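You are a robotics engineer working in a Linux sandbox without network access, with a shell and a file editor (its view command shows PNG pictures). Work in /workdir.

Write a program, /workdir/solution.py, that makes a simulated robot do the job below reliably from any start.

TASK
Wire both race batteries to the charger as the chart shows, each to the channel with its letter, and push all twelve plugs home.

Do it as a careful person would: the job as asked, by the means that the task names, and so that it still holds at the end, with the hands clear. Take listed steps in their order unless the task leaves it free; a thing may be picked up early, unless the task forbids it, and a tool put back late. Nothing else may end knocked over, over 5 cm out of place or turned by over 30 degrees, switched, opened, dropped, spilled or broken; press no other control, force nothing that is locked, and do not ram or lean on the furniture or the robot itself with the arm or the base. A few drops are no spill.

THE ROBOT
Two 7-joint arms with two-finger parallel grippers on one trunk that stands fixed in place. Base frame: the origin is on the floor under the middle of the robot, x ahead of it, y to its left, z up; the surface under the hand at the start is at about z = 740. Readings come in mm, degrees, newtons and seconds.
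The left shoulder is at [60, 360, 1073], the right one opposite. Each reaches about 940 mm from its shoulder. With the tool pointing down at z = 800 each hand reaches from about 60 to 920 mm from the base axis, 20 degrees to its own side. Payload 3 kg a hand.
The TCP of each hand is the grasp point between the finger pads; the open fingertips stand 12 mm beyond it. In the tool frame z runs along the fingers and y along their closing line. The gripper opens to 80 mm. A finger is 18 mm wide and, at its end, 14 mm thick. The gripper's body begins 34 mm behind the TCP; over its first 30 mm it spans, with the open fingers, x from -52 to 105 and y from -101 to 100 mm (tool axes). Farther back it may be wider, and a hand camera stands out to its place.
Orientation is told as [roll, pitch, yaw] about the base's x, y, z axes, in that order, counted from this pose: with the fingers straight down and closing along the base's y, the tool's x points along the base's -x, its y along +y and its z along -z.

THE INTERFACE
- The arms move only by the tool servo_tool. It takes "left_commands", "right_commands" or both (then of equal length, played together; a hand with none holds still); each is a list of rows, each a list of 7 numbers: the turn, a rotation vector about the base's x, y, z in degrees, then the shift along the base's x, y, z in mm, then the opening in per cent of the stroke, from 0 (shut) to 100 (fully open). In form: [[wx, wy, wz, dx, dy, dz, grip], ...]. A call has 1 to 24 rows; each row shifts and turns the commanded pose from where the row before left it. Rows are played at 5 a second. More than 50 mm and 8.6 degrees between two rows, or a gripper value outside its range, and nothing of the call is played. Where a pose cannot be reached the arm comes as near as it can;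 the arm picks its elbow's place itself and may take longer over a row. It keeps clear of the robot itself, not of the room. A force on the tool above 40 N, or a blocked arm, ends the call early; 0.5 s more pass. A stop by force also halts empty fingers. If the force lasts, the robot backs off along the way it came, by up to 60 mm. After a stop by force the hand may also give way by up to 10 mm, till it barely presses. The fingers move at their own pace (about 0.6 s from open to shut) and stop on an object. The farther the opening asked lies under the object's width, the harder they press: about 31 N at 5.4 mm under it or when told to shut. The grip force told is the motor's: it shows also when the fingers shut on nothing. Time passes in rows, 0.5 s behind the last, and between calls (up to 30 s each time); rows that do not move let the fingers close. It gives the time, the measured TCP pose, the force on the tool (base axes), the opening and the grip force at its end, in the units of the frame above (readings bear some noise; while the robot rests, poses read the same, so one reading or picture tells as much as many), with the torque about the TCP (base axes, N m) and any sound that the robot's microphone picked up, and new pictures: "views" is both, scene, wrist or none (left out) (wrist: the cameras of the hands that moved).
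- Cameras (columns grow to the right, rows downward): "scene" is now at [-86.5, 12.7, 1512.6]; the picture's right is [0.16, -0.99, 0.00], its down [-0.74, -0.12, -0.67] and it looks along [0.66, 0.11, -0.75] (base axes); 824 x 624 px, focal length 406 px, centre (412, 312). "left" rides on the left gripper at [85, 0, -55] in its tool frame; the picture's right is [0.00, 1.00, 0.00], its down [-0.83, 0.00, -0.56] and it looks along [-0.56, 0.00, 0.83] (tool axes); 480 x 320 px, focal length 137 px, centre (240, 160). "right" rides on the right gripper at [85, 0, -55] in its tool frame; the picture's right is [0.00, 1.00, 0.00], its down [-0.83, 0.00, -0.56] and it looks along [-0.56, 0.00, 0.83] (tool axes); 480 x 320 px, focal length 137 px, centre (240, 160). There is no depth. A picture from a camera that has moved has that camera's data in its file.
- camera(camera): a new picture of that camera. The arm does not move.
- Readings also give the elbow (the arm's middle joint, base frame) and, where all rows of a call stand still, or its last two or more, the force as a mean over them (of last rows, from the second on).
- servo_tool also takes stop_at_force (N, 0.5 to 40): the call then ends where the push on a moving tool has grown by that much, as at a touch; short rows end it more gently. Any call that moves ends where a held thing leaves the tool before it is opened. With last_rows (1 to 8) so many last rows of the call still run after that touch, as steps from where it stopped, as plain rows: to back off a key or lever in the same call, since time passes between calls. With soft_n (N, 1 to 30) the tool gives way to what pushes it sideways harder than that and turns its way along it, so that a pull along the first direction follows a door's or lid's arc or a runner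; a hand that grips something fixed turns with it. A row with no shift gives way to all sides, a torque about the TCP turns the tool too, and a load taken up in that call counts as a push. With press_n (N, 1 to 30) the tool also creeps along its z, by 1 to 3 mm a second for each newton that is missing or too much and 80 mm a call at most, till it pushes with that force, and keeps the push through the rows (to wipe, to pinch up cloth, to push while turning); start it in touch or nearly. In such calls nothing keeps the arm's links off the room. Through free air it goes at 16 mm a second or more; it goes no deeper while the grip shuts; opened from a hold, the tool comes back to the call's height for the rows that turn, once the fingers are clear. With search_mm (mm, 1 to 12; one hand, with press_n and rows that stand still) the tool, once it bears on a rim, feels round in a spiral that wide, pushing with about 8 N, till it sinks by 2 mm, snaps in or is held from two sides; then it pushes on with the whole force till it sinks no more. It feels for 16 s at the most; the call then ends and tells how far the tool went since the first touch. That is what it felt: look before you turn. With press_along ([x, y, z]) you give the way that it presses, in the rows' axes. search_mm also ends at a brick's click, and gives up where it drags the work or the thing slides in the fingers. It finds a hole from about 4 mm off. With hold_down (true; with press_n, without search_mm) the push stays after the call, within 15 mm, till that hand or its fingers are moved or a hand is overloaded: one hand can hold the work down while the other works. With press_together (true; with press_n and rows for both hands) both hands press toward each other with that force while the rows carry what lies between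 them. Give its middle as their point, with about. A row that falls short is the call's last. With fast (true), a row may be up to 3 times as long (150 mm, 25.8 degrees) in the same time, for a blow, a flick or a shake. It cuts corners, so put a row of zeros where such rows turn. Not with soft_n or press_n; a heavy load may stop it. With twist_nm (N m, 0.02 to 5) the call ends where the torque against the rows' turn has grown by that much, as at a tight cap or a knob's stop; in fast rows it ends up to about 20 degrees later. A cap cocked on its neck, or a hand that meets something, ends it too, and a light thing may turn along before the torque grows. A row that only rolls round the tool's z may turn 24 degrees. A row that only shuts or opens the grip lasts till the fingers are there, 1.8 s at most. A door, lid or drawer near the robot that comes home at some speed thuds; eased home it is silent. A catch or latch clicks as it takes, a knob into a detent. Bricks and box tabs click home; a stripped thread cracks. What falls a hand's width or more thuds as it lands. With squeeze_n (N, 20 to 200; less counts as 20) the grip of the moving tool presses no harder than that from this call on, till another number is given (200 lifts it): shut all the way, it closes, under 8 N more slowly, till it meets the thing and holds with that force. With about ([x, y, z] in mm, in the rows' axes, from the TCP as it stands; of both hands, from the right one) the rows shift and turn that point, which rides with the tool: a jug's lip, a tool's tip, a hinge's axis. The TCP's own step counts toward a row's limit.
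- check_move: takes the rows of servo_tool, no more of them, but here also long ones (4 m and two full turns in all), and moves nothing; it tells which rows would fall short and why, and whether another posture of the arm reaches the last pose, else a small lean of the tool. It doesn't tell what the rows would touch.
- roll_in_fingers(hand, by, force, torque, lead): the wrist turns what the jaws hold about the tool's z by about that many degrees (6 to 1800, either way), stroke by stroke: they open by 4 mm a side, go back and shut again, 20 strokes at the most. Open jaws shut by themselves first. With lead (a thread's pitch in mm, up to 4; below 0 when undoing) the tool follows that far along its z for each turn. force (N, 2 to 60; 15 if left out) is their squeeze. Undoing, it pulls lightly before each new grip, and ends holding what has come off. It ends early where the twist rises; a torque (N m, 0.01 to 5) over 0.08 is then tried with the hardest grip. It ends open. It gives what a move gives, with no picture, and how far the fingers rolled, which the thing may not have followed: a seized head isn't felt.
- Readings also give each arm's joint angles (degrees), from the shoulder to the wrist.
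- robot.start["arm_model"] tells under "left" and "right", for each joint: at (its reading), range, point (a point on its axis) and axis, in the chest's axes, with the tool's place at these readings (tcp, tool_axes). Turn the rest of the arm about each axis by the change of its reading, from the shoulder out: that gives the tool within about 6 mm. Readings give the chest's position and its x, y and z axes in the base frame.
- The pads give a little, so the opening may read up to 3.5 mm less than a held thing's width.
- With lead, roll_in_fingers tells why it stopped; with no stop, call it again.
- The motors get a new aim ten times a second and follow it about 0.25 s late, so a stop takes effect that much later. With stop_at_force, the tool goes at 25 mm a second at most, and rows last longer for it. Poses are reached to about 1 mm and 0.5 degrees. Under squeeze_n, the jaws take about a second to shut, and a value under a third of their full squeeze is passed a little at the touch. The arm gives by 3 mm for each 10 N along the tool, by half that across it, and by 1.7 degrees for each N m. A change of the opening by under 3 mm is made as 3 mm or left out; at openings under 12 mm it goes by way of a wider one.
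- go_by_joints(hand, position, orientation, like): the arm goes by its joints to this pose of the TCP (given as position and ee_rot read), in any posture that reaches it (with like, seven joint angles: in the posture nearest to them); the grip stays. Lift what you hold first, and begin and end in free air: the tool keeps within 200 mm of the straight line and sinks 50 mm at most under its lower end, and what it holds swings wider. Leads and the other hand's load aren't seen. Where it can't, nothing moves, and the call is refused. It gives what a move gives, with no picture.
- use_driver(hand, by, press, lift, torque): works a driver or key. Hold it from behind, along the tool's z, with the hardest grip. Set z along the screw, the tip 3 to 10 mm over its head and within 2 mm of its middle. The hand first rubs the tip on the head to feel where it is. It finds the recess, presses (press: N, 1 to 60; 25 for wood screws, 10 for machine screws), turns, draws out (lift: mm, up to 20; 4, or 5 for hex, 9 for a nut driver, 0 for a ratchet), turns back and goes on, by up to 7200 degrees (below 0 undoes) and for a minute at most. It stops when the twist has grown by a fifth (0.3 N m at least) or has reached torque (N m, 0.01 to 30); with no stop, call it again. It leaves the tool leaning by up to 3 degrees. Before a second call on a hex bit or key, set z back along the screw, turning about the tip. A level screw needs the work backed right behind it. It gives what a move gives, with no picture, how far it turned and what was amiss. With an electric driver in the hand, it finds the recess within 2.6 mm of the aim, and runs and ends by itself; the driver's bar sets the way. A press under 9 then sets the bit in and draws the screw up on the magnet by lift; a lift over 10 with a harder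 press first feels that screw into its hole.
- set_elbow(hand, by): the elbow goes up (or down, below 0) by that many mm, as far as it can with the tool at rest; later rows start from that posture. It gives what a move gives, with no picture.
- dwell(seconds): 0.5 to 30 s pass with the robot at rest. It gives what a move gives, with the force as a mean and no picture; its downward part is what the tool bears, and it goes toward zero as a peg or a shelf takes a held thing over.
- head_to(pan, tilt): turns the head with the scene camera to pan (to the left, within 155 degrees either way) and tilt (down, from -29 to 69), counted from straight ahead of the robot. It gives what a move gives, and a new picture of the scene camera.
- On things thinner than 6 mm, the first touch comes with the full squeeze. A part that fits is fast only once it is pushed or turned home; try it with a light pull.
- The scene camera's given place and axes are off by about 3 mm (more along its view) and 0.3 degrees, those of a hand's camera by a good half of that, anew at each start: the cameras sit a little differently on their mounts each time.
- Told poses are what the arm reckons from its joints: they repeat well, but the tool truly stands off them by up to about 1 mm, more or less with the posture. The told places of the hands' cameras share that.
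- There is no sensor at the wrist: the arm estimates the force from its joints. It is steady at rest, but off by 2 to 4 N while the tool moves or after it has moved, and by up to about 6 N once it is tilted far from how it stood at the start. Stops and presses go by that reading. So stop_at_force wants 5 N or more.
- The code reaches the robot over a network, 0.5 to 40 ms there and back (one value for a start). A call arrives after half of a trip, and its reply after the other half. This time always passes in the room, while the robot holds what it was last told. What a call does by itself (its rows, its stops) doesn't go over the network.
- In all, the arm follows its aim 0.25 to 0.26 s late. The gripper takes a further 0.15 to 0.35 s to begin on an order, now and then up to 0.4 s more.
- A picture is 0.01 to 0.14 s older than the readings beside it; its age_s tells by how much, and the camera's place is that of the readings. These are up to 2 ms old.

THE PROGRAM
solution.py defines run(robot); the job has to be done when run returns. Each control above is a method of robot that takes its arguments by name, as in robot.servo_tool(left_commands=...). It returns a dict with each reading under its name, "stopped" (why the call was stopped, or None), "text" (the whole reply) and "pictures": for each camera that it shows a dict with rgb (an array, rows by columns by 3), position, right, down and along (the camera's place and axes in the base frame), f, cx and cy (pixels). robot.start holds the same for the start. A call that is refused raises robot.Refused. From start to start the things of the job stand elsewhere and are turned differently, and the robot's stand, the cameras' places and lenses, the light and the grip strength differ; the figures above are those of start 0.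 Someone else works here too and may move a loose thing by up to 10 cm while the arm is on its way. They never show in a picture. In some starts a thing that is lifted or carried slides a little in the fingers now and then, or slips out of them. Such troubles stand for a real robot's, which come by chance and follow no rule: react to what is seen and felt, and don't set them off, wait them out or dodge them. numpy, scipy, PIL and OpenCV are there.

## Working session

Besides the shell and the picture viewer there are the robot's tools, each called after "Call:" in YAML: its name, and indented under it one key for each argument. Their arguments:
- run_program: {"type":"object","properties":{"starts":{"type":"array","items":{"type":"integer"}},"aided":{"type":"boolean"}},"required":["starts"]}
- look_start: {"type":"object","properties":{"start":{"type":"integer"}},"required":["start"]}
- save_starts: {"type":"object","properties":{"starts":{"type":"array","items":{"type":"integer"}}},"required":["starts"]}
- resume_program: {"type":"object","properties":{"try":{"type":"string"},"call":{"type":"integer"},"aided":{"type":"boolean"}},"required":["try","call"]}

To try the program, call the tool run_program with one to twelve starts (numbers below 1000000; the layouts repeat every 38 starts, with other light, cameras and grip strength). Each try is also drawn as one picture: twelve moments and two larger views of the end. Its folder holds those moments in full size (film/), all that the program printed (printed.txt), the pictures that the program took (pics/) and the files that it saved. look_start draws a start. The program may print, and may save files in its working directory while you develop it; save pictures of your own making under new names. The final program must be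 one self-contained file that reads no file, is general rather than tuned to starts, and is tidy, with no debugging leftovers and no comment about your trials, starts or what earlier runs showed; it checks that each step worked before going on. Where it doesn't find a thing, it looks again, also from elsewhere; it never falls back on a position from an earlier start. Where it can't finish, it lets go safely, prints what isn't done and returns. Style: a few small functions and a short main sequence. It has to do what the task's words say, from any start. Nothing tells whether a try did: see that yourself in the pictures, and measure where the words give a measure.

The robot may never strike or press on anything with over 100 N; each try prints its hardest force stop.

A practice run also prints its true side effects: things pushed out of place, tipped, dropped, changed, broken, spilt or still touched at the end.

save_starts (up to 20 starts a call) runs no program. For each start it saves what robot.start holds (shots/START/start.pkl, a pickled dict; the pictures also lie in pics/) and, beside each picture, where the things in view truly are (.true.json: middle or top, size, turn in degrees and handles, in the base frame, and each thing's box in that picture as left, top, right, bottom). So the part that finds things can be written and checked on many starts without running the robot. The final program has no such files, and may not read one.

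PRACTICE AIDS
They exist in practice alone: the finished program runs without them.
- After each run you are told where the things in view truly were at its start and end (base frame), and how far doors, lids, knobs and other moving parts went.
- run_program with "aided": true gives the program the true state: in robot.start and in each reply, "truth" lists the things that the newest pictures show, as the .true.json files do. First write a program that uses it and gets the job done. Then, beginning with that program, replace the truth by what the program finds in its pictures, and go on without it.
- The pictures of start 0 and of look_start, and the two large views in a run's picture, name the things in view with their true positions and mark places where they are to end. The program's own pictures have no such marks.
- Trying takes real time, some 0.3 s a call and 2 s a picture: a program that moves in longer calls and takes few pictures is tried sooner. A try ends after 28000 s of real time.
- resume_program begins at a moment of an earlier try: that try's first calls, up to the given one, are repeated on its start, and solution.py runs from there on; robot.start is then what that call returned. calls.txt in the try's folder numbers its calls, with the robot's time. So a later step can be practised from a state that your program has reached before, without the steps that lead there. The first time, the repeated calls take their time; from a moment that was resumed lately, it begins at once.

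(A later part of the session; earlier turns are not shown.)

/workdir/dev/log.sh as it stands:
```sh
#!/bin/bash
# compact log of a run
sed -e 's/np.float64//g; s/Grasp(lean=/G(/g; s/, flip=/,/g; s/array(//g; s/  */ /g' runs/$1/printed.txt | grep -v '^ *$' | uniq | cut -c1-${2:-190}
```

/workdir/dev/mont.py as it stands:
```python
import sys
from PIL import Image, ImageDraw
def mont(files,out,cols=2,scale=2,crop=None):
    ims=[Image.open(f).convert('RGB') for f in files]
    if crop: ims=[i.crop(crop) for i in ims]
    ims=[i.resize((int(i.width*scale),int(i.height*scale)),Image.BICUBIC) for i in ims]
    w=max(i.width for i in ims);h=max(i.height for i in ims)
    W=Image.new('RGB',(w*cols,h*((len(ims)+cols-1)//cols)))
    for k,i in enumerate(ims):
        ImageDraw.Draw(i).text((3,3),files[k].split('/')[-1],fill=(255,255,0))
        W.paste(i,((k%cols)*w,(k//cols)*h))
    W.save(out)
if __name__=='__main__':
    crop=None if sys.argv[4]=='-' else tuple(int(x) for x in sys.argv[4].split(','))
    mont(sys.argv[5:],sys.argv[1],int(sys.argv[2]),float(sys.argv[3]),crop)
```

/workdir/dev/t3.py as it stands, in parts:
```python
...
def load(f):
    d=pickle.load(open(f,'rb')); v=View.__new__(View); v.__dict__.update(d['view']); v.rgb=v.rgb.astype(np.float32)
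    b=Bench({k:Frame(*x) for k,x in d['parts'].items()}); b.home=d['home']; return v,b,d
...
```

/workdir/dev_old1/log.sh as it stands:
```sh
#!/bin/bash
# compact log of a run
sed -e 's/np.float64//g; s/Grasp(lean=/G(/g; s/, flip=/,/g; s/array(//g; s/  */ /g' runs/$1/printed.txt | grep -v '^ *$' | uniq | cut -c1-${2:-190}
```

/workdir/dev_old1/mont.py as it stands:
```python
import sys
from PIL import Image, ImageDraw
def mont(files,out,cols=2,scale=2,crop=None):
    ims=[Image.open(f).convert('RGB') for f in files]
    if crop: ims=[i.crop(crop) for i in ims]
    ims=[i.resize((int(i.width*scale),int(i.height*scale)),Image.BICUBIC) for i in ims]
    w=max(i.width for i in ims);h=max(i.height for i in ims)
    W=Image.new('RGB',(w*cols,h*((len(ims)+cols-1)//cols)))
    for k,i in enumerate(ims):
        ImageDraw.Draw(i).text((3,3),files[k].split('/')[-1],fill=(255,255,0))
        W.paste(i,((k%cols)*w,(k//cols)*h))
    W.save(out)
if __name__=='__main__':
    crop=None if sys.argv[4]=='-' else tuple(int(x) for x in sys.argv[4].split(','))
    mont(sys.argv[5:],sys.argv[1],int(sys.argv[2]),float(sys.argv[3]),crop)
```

View /workdir/runs/017_start1/film.png

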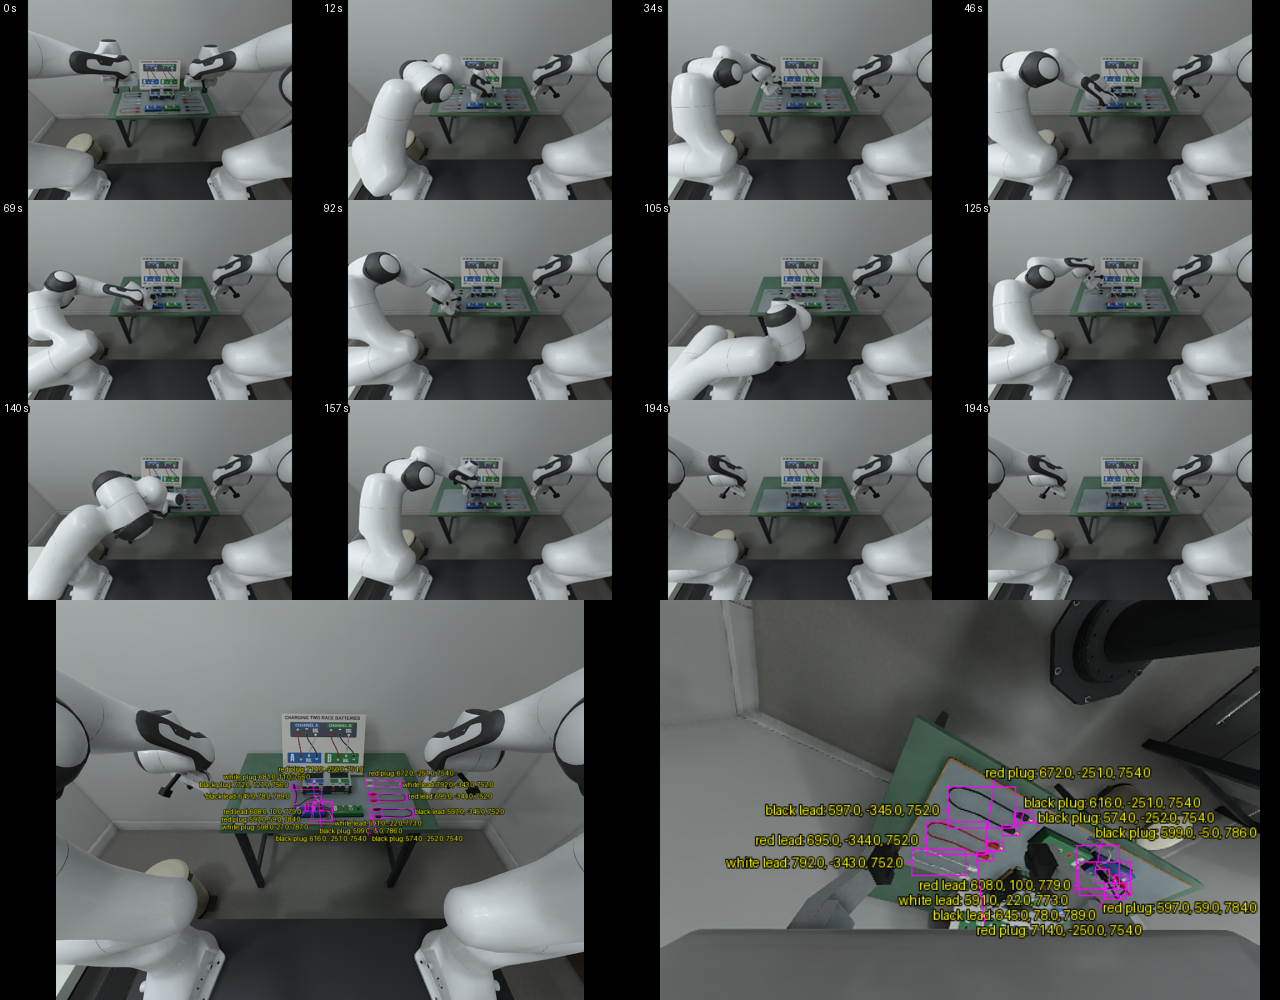

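```bash
cd /workdir; for s in 5 6 7 8 3; do echo == $s; dev/log.sh 017_start$s 200 | grep -v "^ see#[0-9]* [0-9.]* *$" | sed 's/the commanded pose.*\] \[/[/; s/| left_position.*//; s/ p-*0 / /g' | head -36 | tail -n +3; done | cut -c1-170
```

```text
== 5
 see#1 26.2 r 1.16 (27 -216 6) h90 e(0 -0 1) | r 1.19 (-15 -216 6) h90 e(0 -0 1) | b 1.03 (-71 -216 6) h91 e(1 -0 1) | b 0.94 (-113 -216 5) h91 e(1 -2 1) | w 0.98 (83 -21
plan ('B', 'B', 'red') (G(40,True), [647.1, -86.4, 793.8, -29.9, -50. ])) None
take 37.0 G(40,True) [ 727.7 -239.5 757.8] 90 1 [1.2 1.2]
 see#2 37.0 r 1.22 (-15 -216 8) h90 p1 e(1 -1 4)
 gripped 41.6 11.1 [ 0.2 -0.2 -0.7]
 entered 50.6 depth 1.1 [-0.1 0.5 12.9] [-0.1 0.8 -0.3]
 entered 52.1 depth 6.8 [0.2 0.4 7.2] [ 0.8 0.8 -1.8]
 pushed 52.9 False [-0.1 0.7 5.4] [-2.6 -1.6 17.6] 10.9
 pushed 54.4 True [-0.7 1.1 -1.2] [-7. -1.6 25.1] 11.1
 short [626.4 -73.7 854.7 -30.1 -50.5] [627.8 -74.6 844.7] 0.8 clock: 58.6 
red plug of B: the right hand was stopped on its way
 see#4 65.5 r 1.02 (23 -183 6) h-6 e(-0 0 -1) | b 0.92 (-70 -216 6) h91 e(1 -1 1) | b 0.67 (-112 -216 6) h91 e(1 -1 1) | w 0.97 (83 -218 6) h89 e(57 -436 1) | w 0.81 (125
 unreachable right hand would fall short: row 2, 3, 4, 5, 6, 7 (row 2: the arm is stretched; short by 8.0 mm and 14.0 degrees; another posture of the arm reaches t
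 unreachable right hand would fall short: row 2, 3, 4, 5, 6, 7 (row 2: the arm is stretched; short by 10.0 mm and 16.0 degrees; another posture of the arm reaches 
plan ('B', 'B', 'white') (G(25,False), [ 656.4, -134.1, 792.5, -89.9, 65. ])) None
take 71.3 G(25,False) [ 825.1 -241.7 755.8] 89 1 [1. 0.6]
 see#5 71.3 w 0.61 (83 -218 6) h89 p1 e(56 -436 2)
 gripped 75.6 10.9 [ 0. -0.1 0. ]
 entered 88.0 depth 1.2 [ 0.2 -0.2 6.8] [ 0.7 -0.4 2.9]
 entered 89.1 depth 1.2 [ 0.3 -0.2 6.8] [-0.4 -0.3 2.8]
 ! right 101.4 heard None stopped stopped in row 3 (right hand): it sank and bears again, or is held from two sides; [-1.6 -3.3 1.9]
 searched 101.4 depth 4.2 [ 1.2 -1.3 3.8] [2.2 0.1 2.4]
 pushed 102.1 True [ 1.3 -1.3 -1.1] [-2.3 -2.6 12.9] 10.9
 short [ 729.9 -189. 854.7 63.3 26.7] [ 689.8 -175.8 850.6] 82.6 clock: 110.1 
black plug of B: the right hand was stopped on its way
 short [ 742.5 -193.5 854.7 90.1 20. ] [ 689.3 -176.1 855.5] 107.9 clock: 112.9 
black plug of B: the right hand was stopped on its way
 short [ 742.5 -193.5 854.7 90.1 20. ] [ 688.5 -176.9 855.2] 107.2 clock: 115.7 
red plug of B: the right hand was stopped on its way
 short [ 742.5 -193.5 854.7 90.1 20. ] [ 688.4 -177.4 855.6] 105.6 clock: 118.7 
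red plug of B: the right hand was stopped on its way
 short [ 742.5 -193.5 854.7 90.1 20. ] [ 688.1 -178. 854.8] 104.5 clock: 121.6 
black plug of B: the right hand was stopped on its way
 short [ 742.5 -193.5 854.7 90.1 20. ] [ 687.5 -178.2 855.4] 103.6 clock: 124.4 
== 6
 see#1 26.2 r 1.16 (-15 -215 6) h91 e(-0 -1 1) | r 1.08 (27 -216 5) h91 e(-0 -1 1) | b 0.85 (-70 -215 5) h91 e(0 -0 1) | b 0.54 (-112 -215 5) h92 e(0 0 1) | w 0.79 (83 -2
plan ('B', 'B', 'red') (G(40,True), [592.8, -15.1, 793.4, -29.2, -50. ])) None
take 36.9 G(40,True) [ 675.8 -166.9 758.2] 91 3 [1.2 1.2]
 see#2 36.9 r 1.23 (-14 -216 9) h91 p3 e(-0 -1 4)
 gripped 41.1 10.5 [0.1 0.6 0.2]
 entered 50.2 depth 1.4 [-0.1 0.2 12.6] [-2.7 0.4 2.4]
 entered 51.3 depth 1.8 [-0.1 -0.2 12.2] [-2.1 1.2 0.4]
 ! right 58.5 heard None stopped stopped in row 3 (right hand): it sank and bears again, or is held from two sides; [-1.4 0.5 -0.4]
 searched 58.5 depth 9.5 [-3.5 0.4 4.5] [-1.3 2. 2.8]
 pushed 59.2 True [-3.1 1.1 -0.7] [-2. 1.9 8.7] 10.5
 see#4 70.0 r 0.96 (26 -181 6) h-5 e(-1 0 -1) | b 0.84 (-71 -215 5) h92 e(-0 0 1) | b 0.54 (-112 -215 6) h92 e(-0 0 1) | w 0.85 (83 -218 6) h90 e(62 -435 1) | w 0.72 (125
plan ('charger', 'B', 'red') None None
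 see#5 74.5 r 0.97 (26 -181 5) h-5 e(-1 0 -1) | b 0.91 (-70 -215 6) h92 e(-0 0 1) | b 0.63 (-112 -215 5) h92 e(-0 0 1) | w 0.81 (125 -218 5) h90 e(104 -434 1) | w 0.88 (8
 unreachable right hand would fall short: row 3, 4 (row 3: the arm is stretched; short by 30.0 mm and 54.0 degrees; another posture of the arm reaches the last pos
 unreachable right hand would fall short: row 3, 4, 5 (row 3: the arm is stretched; short by 33.0 mm and 60.0 degrees; another posture of the arm reaches the last 
plan ('B', 'B', 'white') (G(25,False), [602.7, -62.7, 792. , -89.2, 65. ])) None
take 80.1 G(25,False) [ 773.5 -167.4 754.5] 91 -2 [0.9 0.6]
 see#6 80.1 w 0.62 (83 -218 5) h91 p-2 e(63 -434 1)
 gripped 84.9 11.1 [ 0.1 -0. -0.1]
 entered 97.2 depth 0.5 [-0.3 0.9 7.5] [ 0.4 -0.1 0.1]
 entered 98.3 depth 0.6 [0. 1. 7.4] [0. 0.3 0. ]
 ! right 110.3 heard None stopped stopped in row 3 (right hand): it sank and bears again, or is held from two sides; [ 0.6 -1.8 1.2]
 searched 110.3 depth 4.3 [ 1.4 -1.5 3.7] [-0.3 1. 1.8]
 pushed 111.1 True [ 1. -1.5 -1.1] [-1.1 -0.2 11.5] 11.1
 see#8 123.3 r 0.92 (26 -177 5) h-11 e(-1 1 -0) | b 0.93 (-71 -215 5) h92 e(-0 -0 1) | b 0.62 (-113 -215 5) h92 e(-0 0 1) | w 0.94 (-33 -175 6) h-30 e(-13 -392 1)
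plan ('charger', 'B', 'white') (G(20,True), [702. , -43. , 791.3, 180.8, 20. ])) None
take 129.3 G(20,True) [ 658.6 -129. 763.4] -27 9 [1. 1.1]
 see#9 129.3 w 1.14 (-31 -178 14) h-27 p9 e(-10 -395 9)
 gripped 134.2 12.6 [-0.3 -0. -0.6]
 entered 141.7 depth -0.6 [-8.6 0.6 -0.5] [0.1 0.3 1.1]
 entered 142.8 depth -0.3 [-8.3 0.6 -0.3] [ 1. -0.5 0.9]
 short [693.7 -42.4 791. 180.7 19.7] [697.4 -41.2 786.2] 2.6 clock: 159.9 
 searched 159.9 depth 3.4 [-4.6 1.8 -5.1] [-6.3 -1.9 -0.6]
 pushed 160.7 False [ 1.3 3.1 -5.9] [-11. 0.2 1.1] 9.6
== 7
 see#1 26.3 r 1.18 (-15 -216 5) h90 e(-0 -1 1) | r 1.10 (27 -215 6) h89 e(-1 -1 1) | b 0.65 (-71 -215 5) h91 e(0 -1 1) | b 0.43 (-113 -216 5) h91 e(0 -1 1) | w 0.93 (83 -
plan ('B', 'B', 'white') (G(25,False), [603.8, -46. , 792. , -90.1, 65. ])) None
take 32.4 G(25,False) [ 772.7 -154.1 754.9] 90 -1 [0.9 0.7]
 see#2 32.4 w 0.66 (83 -218 6) h90 p-1 e(55 -436 1)
 gripped 37.2 10.9 [ 0.1 -0.1 0.4]
 entered 49.6 depth 0.1 [0.1 0.8 7.9] [ 0.7 -0.3 -0.1]
 entered 50.7 depth 0.1 [-0.1 1. 7.9] [ 1.3 -0.3 -0.4]
 ! right 63.2 heard None stopped stopped in row 3 (right hand): it sank and bears again, or is held from two sides; [ 1.1 -2.4 5.2]
 searched 63.2 depth 4.1 [ 0.8 -3.1 3.9] [ 1.8 -2.7 -1.2]
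 pushed 63.9 True [ 0.9 -2.8 -0.7] [-2. -3.5 8.3] 10.9
 see#4 76.4 r 1.11 (27 -215 6) h91 e(-0 -1 1) | r 1.16 (-15 -215 6) h90 e(0 -1 1) | b 0.83 (-70 -215 6) h91 e(1 -1 1) | b 0.52 (-112 -215 5) h91 e(1 -0 1) | w 0.84 (-23 -
plan ('B', 'B', 'black') (G(25,False), [593.4, -67.6, 792. , 179.9, 65. ])) None
take 82.5 G(25,False) [ 577. -150.6 753.3] 90 -1 [0.5 0.7]
 see#5 82.5 b 0.70 (-113 -215 4) h90 p-1 e(-0 -1 -1)
 gripped 86.8 10.9 [ 0.8 -0.3 0.2]
 entered 96.9 depth 8.9 [ 0.3 -1. 5.1] [-0.9 -2.8 1.1]
 pushed 97.6 True [ 0.3 -1.1 0. ] [ 1.1 -4.8 6.8] 10.9
 see#7 107.2 r 1.10 (27 -215 6) h91 e(-1 -1 1) | r 1.13 (-15 -216 6) h90 e(0 -2 1) | b 0.72 (-77 -173 5) h-116 e(1 0 -3) | w 0.78 (-21 -129 6) h-30 e(-7 -347 1)
plan ('B', 'B', 'red') (G(25,False), [593.5, -3.6, 792. , 179.9, 65. ])) None
take 113.4 G(25,False) [ 674.8 -151.8 753.3] 90 -1 [1.1 0.7]
 see#8 113.4 r 0.74 (-15 -216 4) h90 p-1 e(-0 -2 -1)
 gripped 118.2 10.9 [-0.3 -0.6 -0. ]
 entered 127.8 depth -0.0 [ 0.1 0. 14. ] [-0.1 -0.5 0.3]
 entered 129.4 depth 6.5 [ 0.2 -0.8 7.5] [-0.2 -2.4 2. ]
 pushed 130.1 False [ 0.3 -0.5 5.6] [-4.2 -3.9 15.4] 10.9
 pushed 131.6 True [ 0.4 -0.6 1. ] [-2.2 -5.4 25.1] 10.9
 short [566.5 -4. 854.3 179.7 65.9] [566.4 -3.7 842.4] 1.1 clock: 136.2 
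red plug of B: the right hand was stopped on its way
 see#10 142.0 r 0.59 (24 -120 5) h-67 e(-0 4 -2) | b 0.81 (-54 -174 6) h-87 e(1 1 -3) | w 0.72 (-23 -104 5) h-6 e(-10 -322 1)
plan ('charger', 'B', 'red') None None
 see#11 146.4 r 0.59 (24 -120 5) h-67 e(-0 4 -2) | b 0.81 (-54 -174 5) h-87 e(1 1 -3) | w 0.73 (-25 -104 5) h-6 e(-11 -322 1)
plan ('charger', 'B', 'black') (G(0,False), [707.2, 4. , 789. , -0.1, 0. ])) None
take 156.7 G(0,False) [ 635.7 -110.4 755.2] -89 7 [0.8 0.6]
 see#12 156.7 b 0.62 (-54 -175 6) h-89 p7 e(1 1 -3)
== 8
 see#1 26.1 r 1.18 (-15 -216 6) h90 e(-0 -1 1) | r 1.10 (27 -216 6) h90 e(-0 -2 1) | b 0.87 (-71 -215 6) h90 e(-1 -1 1) | b 0.65 (-113 -215 5) h90 e(0 -1 1) | w 0.90 (83 
plan ('B', 'B', 'red') (G(25,False), [586.9, -82.9, 791.9, 179.4, 65. ])) None
take 32.5 G(25,False) [ 666.8 -231.2 753.9] 90 -2 [1.2 0.8]
 see#2 32.5 r 0.78 (-15 -216 5) h90 p-2 e(-0 -1 -0)
 gripped 37.3 11.2 [ 0. 0. -0.5]
 entered 47.4 depth 7.8 [0.2 0.1 6.2] [-2.4 0.7 0.6]
 pushed 48.1 True [0.5 0.1 1.2] [-1.9 -0.4 7.1] 11.2
 see#4 57.4 r 0.81 (21 -124 5) h-67 e(-0 2 -1) | b 0.96 (-71 -215 6) h90 e(-1 -1 1) | b 0.71 (-113 -215 5) h90 e(0 -1 1) | w 0.85 (83 -218 5) h89 e(51 -436 1) | w 0.82 (1
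plan ('charger', 'B', 'red') None None
 see#5 61.8 r 0.81 (21 -124 6) h-67 e(-0 2 -1) | b 0.94 (-71 -215 5) h90 e(-1 -1 1) | b 0.74 (-113 -215 5) h90 e(0 -1 1) | w 0.87 (83 -218 5) h88 e(51 -437 1) | w 0.83 (1
plan ('B', 'B', 'white') (G(25,False), [ 596.9, -125.3, 791.9, -90.6, 65. ])) None
take 67.9 G(25,False) [ 764.8 -234.5 755.1] 89 1 [0.9 0.5]
 see#6 67.9 w 0.54 (83 -218 6) h89 p1 e(51 -436 1)
 gripped 72.3 11.2 [ 0.8 -0.6 0.1]
 entered 84.5 depth 0.5 [ 0.4 -0.9 7.5] [ 1.7 -0.9 2.6]
 entered 85.7 depth 0.7 [ 0.3 -1. 7.3] [-1.2 -1.4 3. ]
 ! right 94.5 heard None stopped stopped in row 3 (right hand): it sank and bears again, or is held from two sides; [-2.3 -1. 3.8]
 searched 94.5 depth 5.4 [ 0.3 -1.9 2.6] [-0.8 -1.5 2.7]
 pushed 95.3 True [ 0.5 -1.9 -2.4] [-2.6 -3.4 8.8] 11.2
 see#8 108.2 r 0.82 (21 -124 5) h-67 e(-1 2 -1) | b 0.98 (-71 -215 6) h90 e(0 -1 1) | b 0.73 (-113 -216 5) h91 e(0 -1 1) | w 0.88 (-38 -176 6) h-34 e(-28 -394 1)
plan ('charger', 'B', 'white') None (G(20,False), [ 665.2, -198.8, 764.7, -100.5, -20. ]))
take 117.1 G(20,False) [ 644.9 -193. 759.4] -32 8 [0.9 0.5]
 see#9 117.1 w 0.51 (-37 -178 10) h-32 p8 e(-27 -395 5)
 gripped 121.8 12.8 [ 0.4 -0.1 -0.7]
white plug of B: the fingers hold no plug (gap 12.8 mm)
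 see#10 128.8 r 0.82 (21 -124 6) h-67 e(-1 2 -1) | b 0.90 (-71 -215 6) h90 e(0 -1 1) | b 0.72 (-113 -215 5) h90 e(0 -1 1) | w 0.88 (-39 -176 6) h-34 e(-29 -393 1)
plan ('charger', 'B', 'white') (G(10,False), [ 698.4, -108. , 790.2, -0.5, -10. ])) None
take 137.3 G(10,False) [ 644.7 -193.1 758.1] -32 7 [0.9 0.6]
 see#11 137.3 w 0.61 (-38 -178 9) h-32 p7 e(-27 -395 4)
 gripped 142.2 12.8 [ 0.1 0.3 -0.5]
white plug of B: the fingers hold no plug (gap 12.8 mm)
 see#12 149.0 r 0.82 (20 -124 5) h-66 e(-1 2 -1) | b 0.94 (-71 -215 6) h91 e(0 -1 1) | b 0.73 (-113 -215 5) h90 e(0 -1 1) | w 0.90 (-39 -176 6) h-34 e(-29 -393 1)
plan ('B', 'B', 'black') (G(25,False), [ 586.3, -146.9, 791.9, 179.4, 65. ])) None
take 155.1 G(25,False) [ 568.8 -230.1 753.9] 90 -1 [0.7 0.8]
== 3
 see#1 26.4 r 0.88 (-71 215 5) h-91 e(2 2 1) | r 0.75 (-113 215 5) h-90 e(2 2 1) | b 0.83 (124 215 5) h-90 e(1 2 1) | b 0.84 (82 215 5) h-90 e(1 2 1) | w 1.03 (26 218 5) 
plan ('A', 'A', 'white') (G(45,True), [621.4, 54.3, 794.3, -89.9, -45. ])) None
take 36.8 G(45,True) [691.9 197.9 756.1] -90 2 [1. 1.1]
 see#2 36.8 w 1.13 (-16 218 6) h-90 p2 e(1 2 2)
 gripped 41.6 11.1 [-0.4 -0.4 0.2]
 entered 53.8 depth 1.2 [0.3 0. 6.8] [0.3 0.7 2.8]
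 entered 54.9 depth 1.5 [-0. 0.1 6.5] [0.3 1.1 2.5]
 short [621.4 54.4 800.8 -89.7 -45.1] [622.4 56.1 794.4] 3.3 clock: 71.9 
 searched 71.9 depth 7.9 [1. 1.8 0.1] [1.5 1.9 5.5]
 pushed 72.6 True [ 1. 1.6 -5. ] [-0.3 1.3 12.9] 11.3
 see#4 81.3 r 0.85 (-71 215 5) h-90 e(1 2 1) | r 0.75 (-113 216 5) h-90 e(1 2 1) | b 0.83 (124 215 5) h-90 e(1 1 1) | b 0.80 (83 215 5) h-90 e(1 2 1) | w 0.92 (46 146 6) 
plan ('A', 'A', 'red') (G(25,False), [ 611. , 75.7, 792.6, -179.9, 65. ])) None
take 87.9 G(25,False) [594.3 195.1 754.3] -90 0 [0.8 0.8]
 see#5 87.9 r 0.77 (-113 215 4) h-90 e(0 2 0)
 gripped 92.9 11.3 [-0. -0.5 0.1]
 entered 103.0 depth 8.7 [-0.7 0. 5.3] [ 2.1 -0.5 2.3]
 pushed 103.8 True [-0.5 -0.4 0.2] [ 0.3 -1.2 9.8] 11.3
 see#7 113.1 r 0.86 (-31 162 5) h179 p1 e(1 -0 -3) | b 0.85 (124 216 5) h-90 e(1 2 1) | b 0.86 (82 215 5) h-89 e(1 2 1) | w 0.68 (48 136 6) h96 e(4 -14 -12)
plan ('A', 'A', 'black') (G(25,False), [ 612.5, 6.5, 792.6, -149.9, 65. ])) None
take 119.5 G(25,False) [790.3 195.2 755.1] -91 -2 [0.9 0.8]
 see#8 119.5 b 0.83 (83 216 5) h-91 p-2 e(1 2 1)
 gripped 123.7 11.3 [-0.4 0.2 -0.7]
 entered 133.3 depth 15.5 [ 0.9 0.3 -1.5] [-1. 0.1 -0.8]
 pushed 134.2 False [ 0.7 -0.1 -9. ] [-1.2 0.1 0. ] 11.1
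 pushed 135.7 False [ 1. -0. -10.9] [-5.7 3.2 18.1] 11.3
 ! left 137.4 heard None stopped stopped in row 1 (left hand): the force on the tool passed its limit at 40 N (the readings are from after the [613.3 5.6 777.5] [-0.2 -1.
 pushed 137.4 False [ 0.8 -0.9 -15.1] [-2.2 -0.4 -0.4] 11.3
black plug of A: the plug did not click home
 see#10 153.2 r 0.97 (-24 263 5) h169 e(2 2 -2) | b 0.61 (96 187 5) h-85 e(5 -0 -8) | w 0.54 (73 142 6) h-138 e(3 1 -2)
plan ('A', 'A', 'black') (G(20,False), [ 612.8, 6.7, 792. , -149.9, 70. ])) None
take 159.2 G(20,False) [801.2 165.4 760.6] -75 22 [0.7 0.2]
 see#11 159.2 b 0.23 (93 186 11) h-75 p22 e(2 -2 -2)
black plug of A: the plug is not where it was seen
 see#12 163.8 r 0.91 (-25 263 5) h169 e(1 2 -2) | b 0.56 (97 184 6) h-83 p1 e(6 -4 -8) | w 0.53 (74 142 6) h-138 e(4 2 -2)
```

```bash
cd /workdir; python3 dev/mont.py v/m.png 3 0.66 - runs/017_start2/see{008,009,010,011}.jpg runs/017_start1/see{004,007}.jpg
```

```text
(no output)
```

View /workdir/v/m.png

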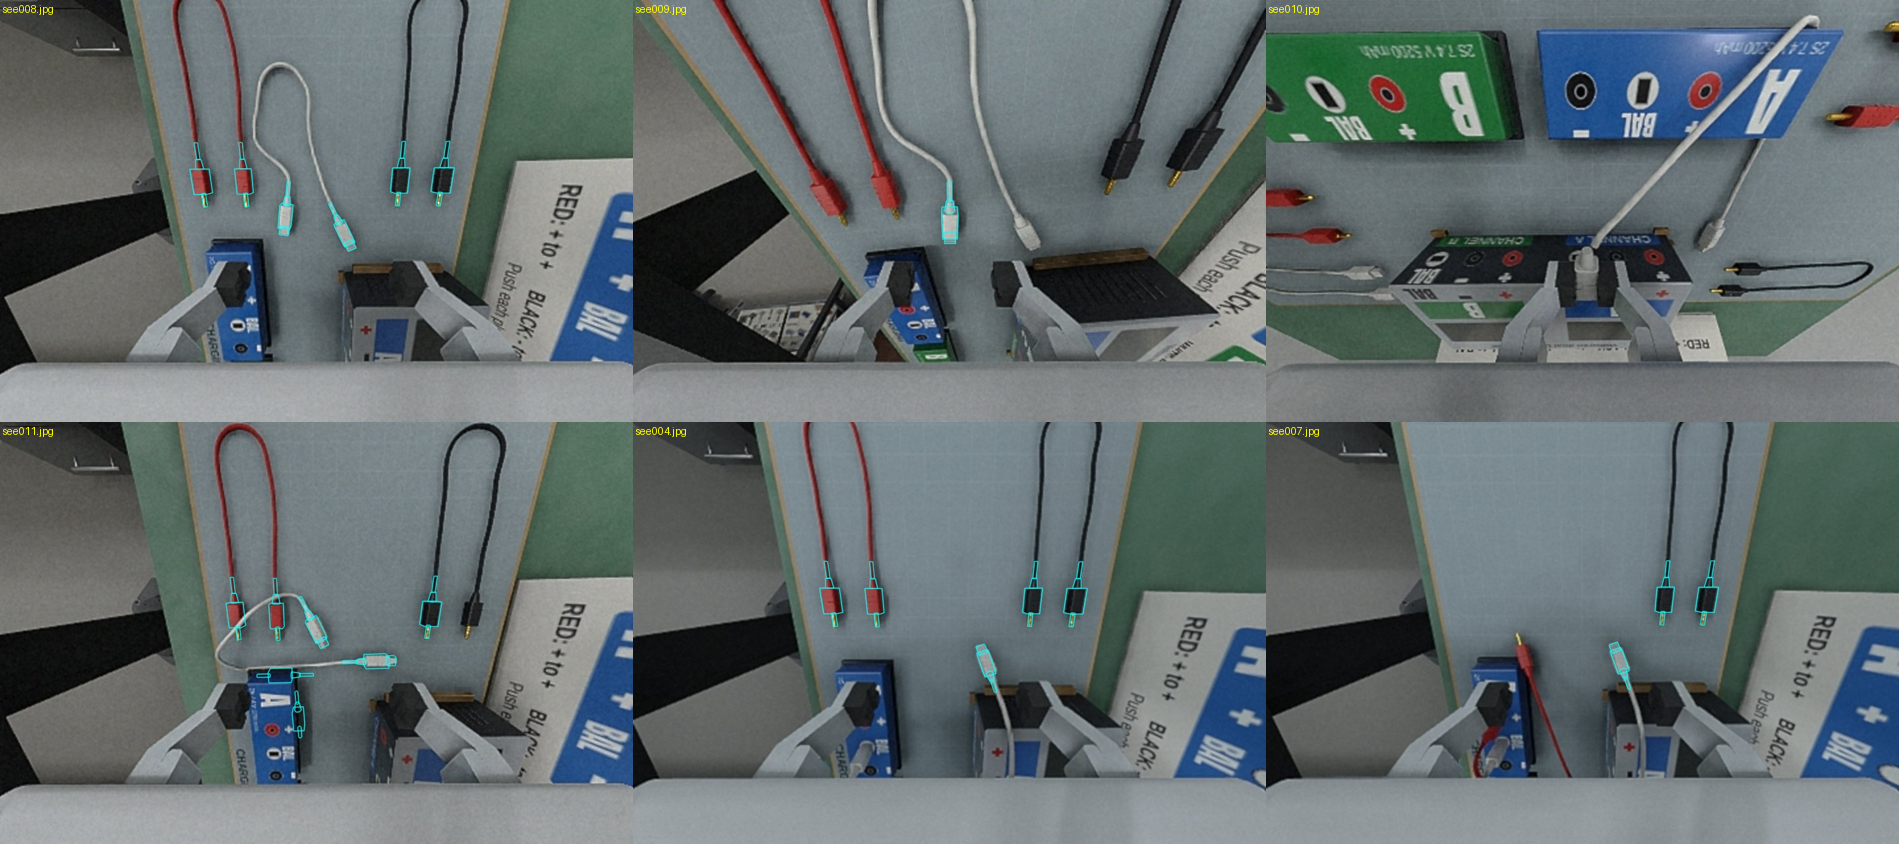

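```bash
cd /workdir; python3 - <<'EOF'
import pickle,numpy as np
np.set_printoptions(suppress=True,precision=1)
import glob
for f in sorted(glob.glob('runs/017_start*/see*.pkl')):
    d=pickle.load(open(f,'rb')); v=d['view']
    if 9<v['gap']<13.5:
        T=sorted(d['truth'],key=lambda t:np.linalg.norm(np.array(t['centre'])-v['tcp']))
        if T:
            t=T[0]; print(f[5:],t['name'],v['gap'],((np.array(t['centre'])-v['tcp'])@v['tool']))
t=d['truth'][0]; print(t)
EOF
python3 dev/mont.py v/m.png 3 0.66 - runs/017_start6/see{003,017}.jpg runs/017_start3/see{006,009}.jpg runs/017_start1/see{003,009}.jpg
```

```text
017_start1/see003.pkl white plug 10.8 [-4.8  0.1 16.7]
017_start1/see006.pkl red plug 11.2 [ 1.5 -0.1 15.6]
017_start1/see009.pkl black plug 11.2 [ 1.4  0.2 14.5]
017_start2/see003.pkl white plug 11.2 [-2.5 -0.4 14.2]
017_start2/see006.pkl white plug 11.2 [-1.3  0.1 13.2]
017_start2/see007.pkl white plug 11.2 [-2.9 -0.2 12.4]
017_start2/see010.pkl white plug 11.2 [-2.3 -0.1  6.6]
017_start2/see013.pkl white plug 12.2 [-3.1 -0.2  7.6]
017_start2/see016.pkl red plug 11.2 [-0.2 -0.7 15.7]
017_start2/see019.pkl red plug 11.2 [ 0.9 -0.6 15.3]
017_start2/see022.pkl red plug 11.2 [-5.4 -0.   7.5]
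017_start2/see025.pkl red plug 12.2 [-5.3 -0.5  8.5]
017_start3/see003.pkl white plug 11.1 [-3.7 -0.3 14. ]
017_start3/see006.pkl red plug 11.3 [-3.5  1.4 13. ]
017_start3/see009.pkl black plug 11.3 [-5.1 -0.1 13.4]
017_start4/see003.pkl black plug 11.0 [-3.  -0.2 13. ]
017_start4/see007.pkl white plug 11.0 [-3.4 -0.5 10.9]
017_start4/see013.pkl red plug 11.0 [-3.9 -0.5 13. ]
017_start5/see003.pkl red plug 11.1 [ 0.4 -0.2 16.3]
017_start5/see006.pkl red plug 10.9 [-38.5   1.9  64.4]
017_start6/see003.pkl red plug 10.5 [-1.9  0.3 17.7]
017_start6/see007.pkl red plug 11.1 [-36.2   0.5  62.8]
017_start6/see010.pkl red plug 12.6 [-90.9 -23.5  19.8]
017_start6/see014.pkl black plug 11.1 [ 0.6  0.3 14.7]
017_start6/see017.pkl black plug 11.1 [-0.2  0.8 14.8]
017_start7/see003.pkl black plug 10.9 [-126.5   14.9  -54.9]
017_start7/see006.pkl black plug 11.2 [-3.6 -0.5 13. ]
017_start7/see009.pkl red plug 11.2 [-4.3 -0.9 13.9]
017_start7/see013.pkl black plug 11.2 [-4.7  0.4  4.9]
017_start7/see018.pkl red plug 10.6 [-64.9 -23.   41.4]
017_start8/see003.pkl red plug 11.2 [-4.4 -0.8 13.7]
017_start8/see007.pkl red plug 11.2 [-34.2   0.6  64.3]
017_start8/see014.pkl black plug 11.3 [-3.9 -0.4 14.5]
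{'name': 'red plug', 'centre': [574.0, 200.0, 754.0], 'size': [12.0, 11.0, 47.0], 'yaw': 179.0, 'tilt': 90, 'foot_top_z': [749.0, 760.0]}
```

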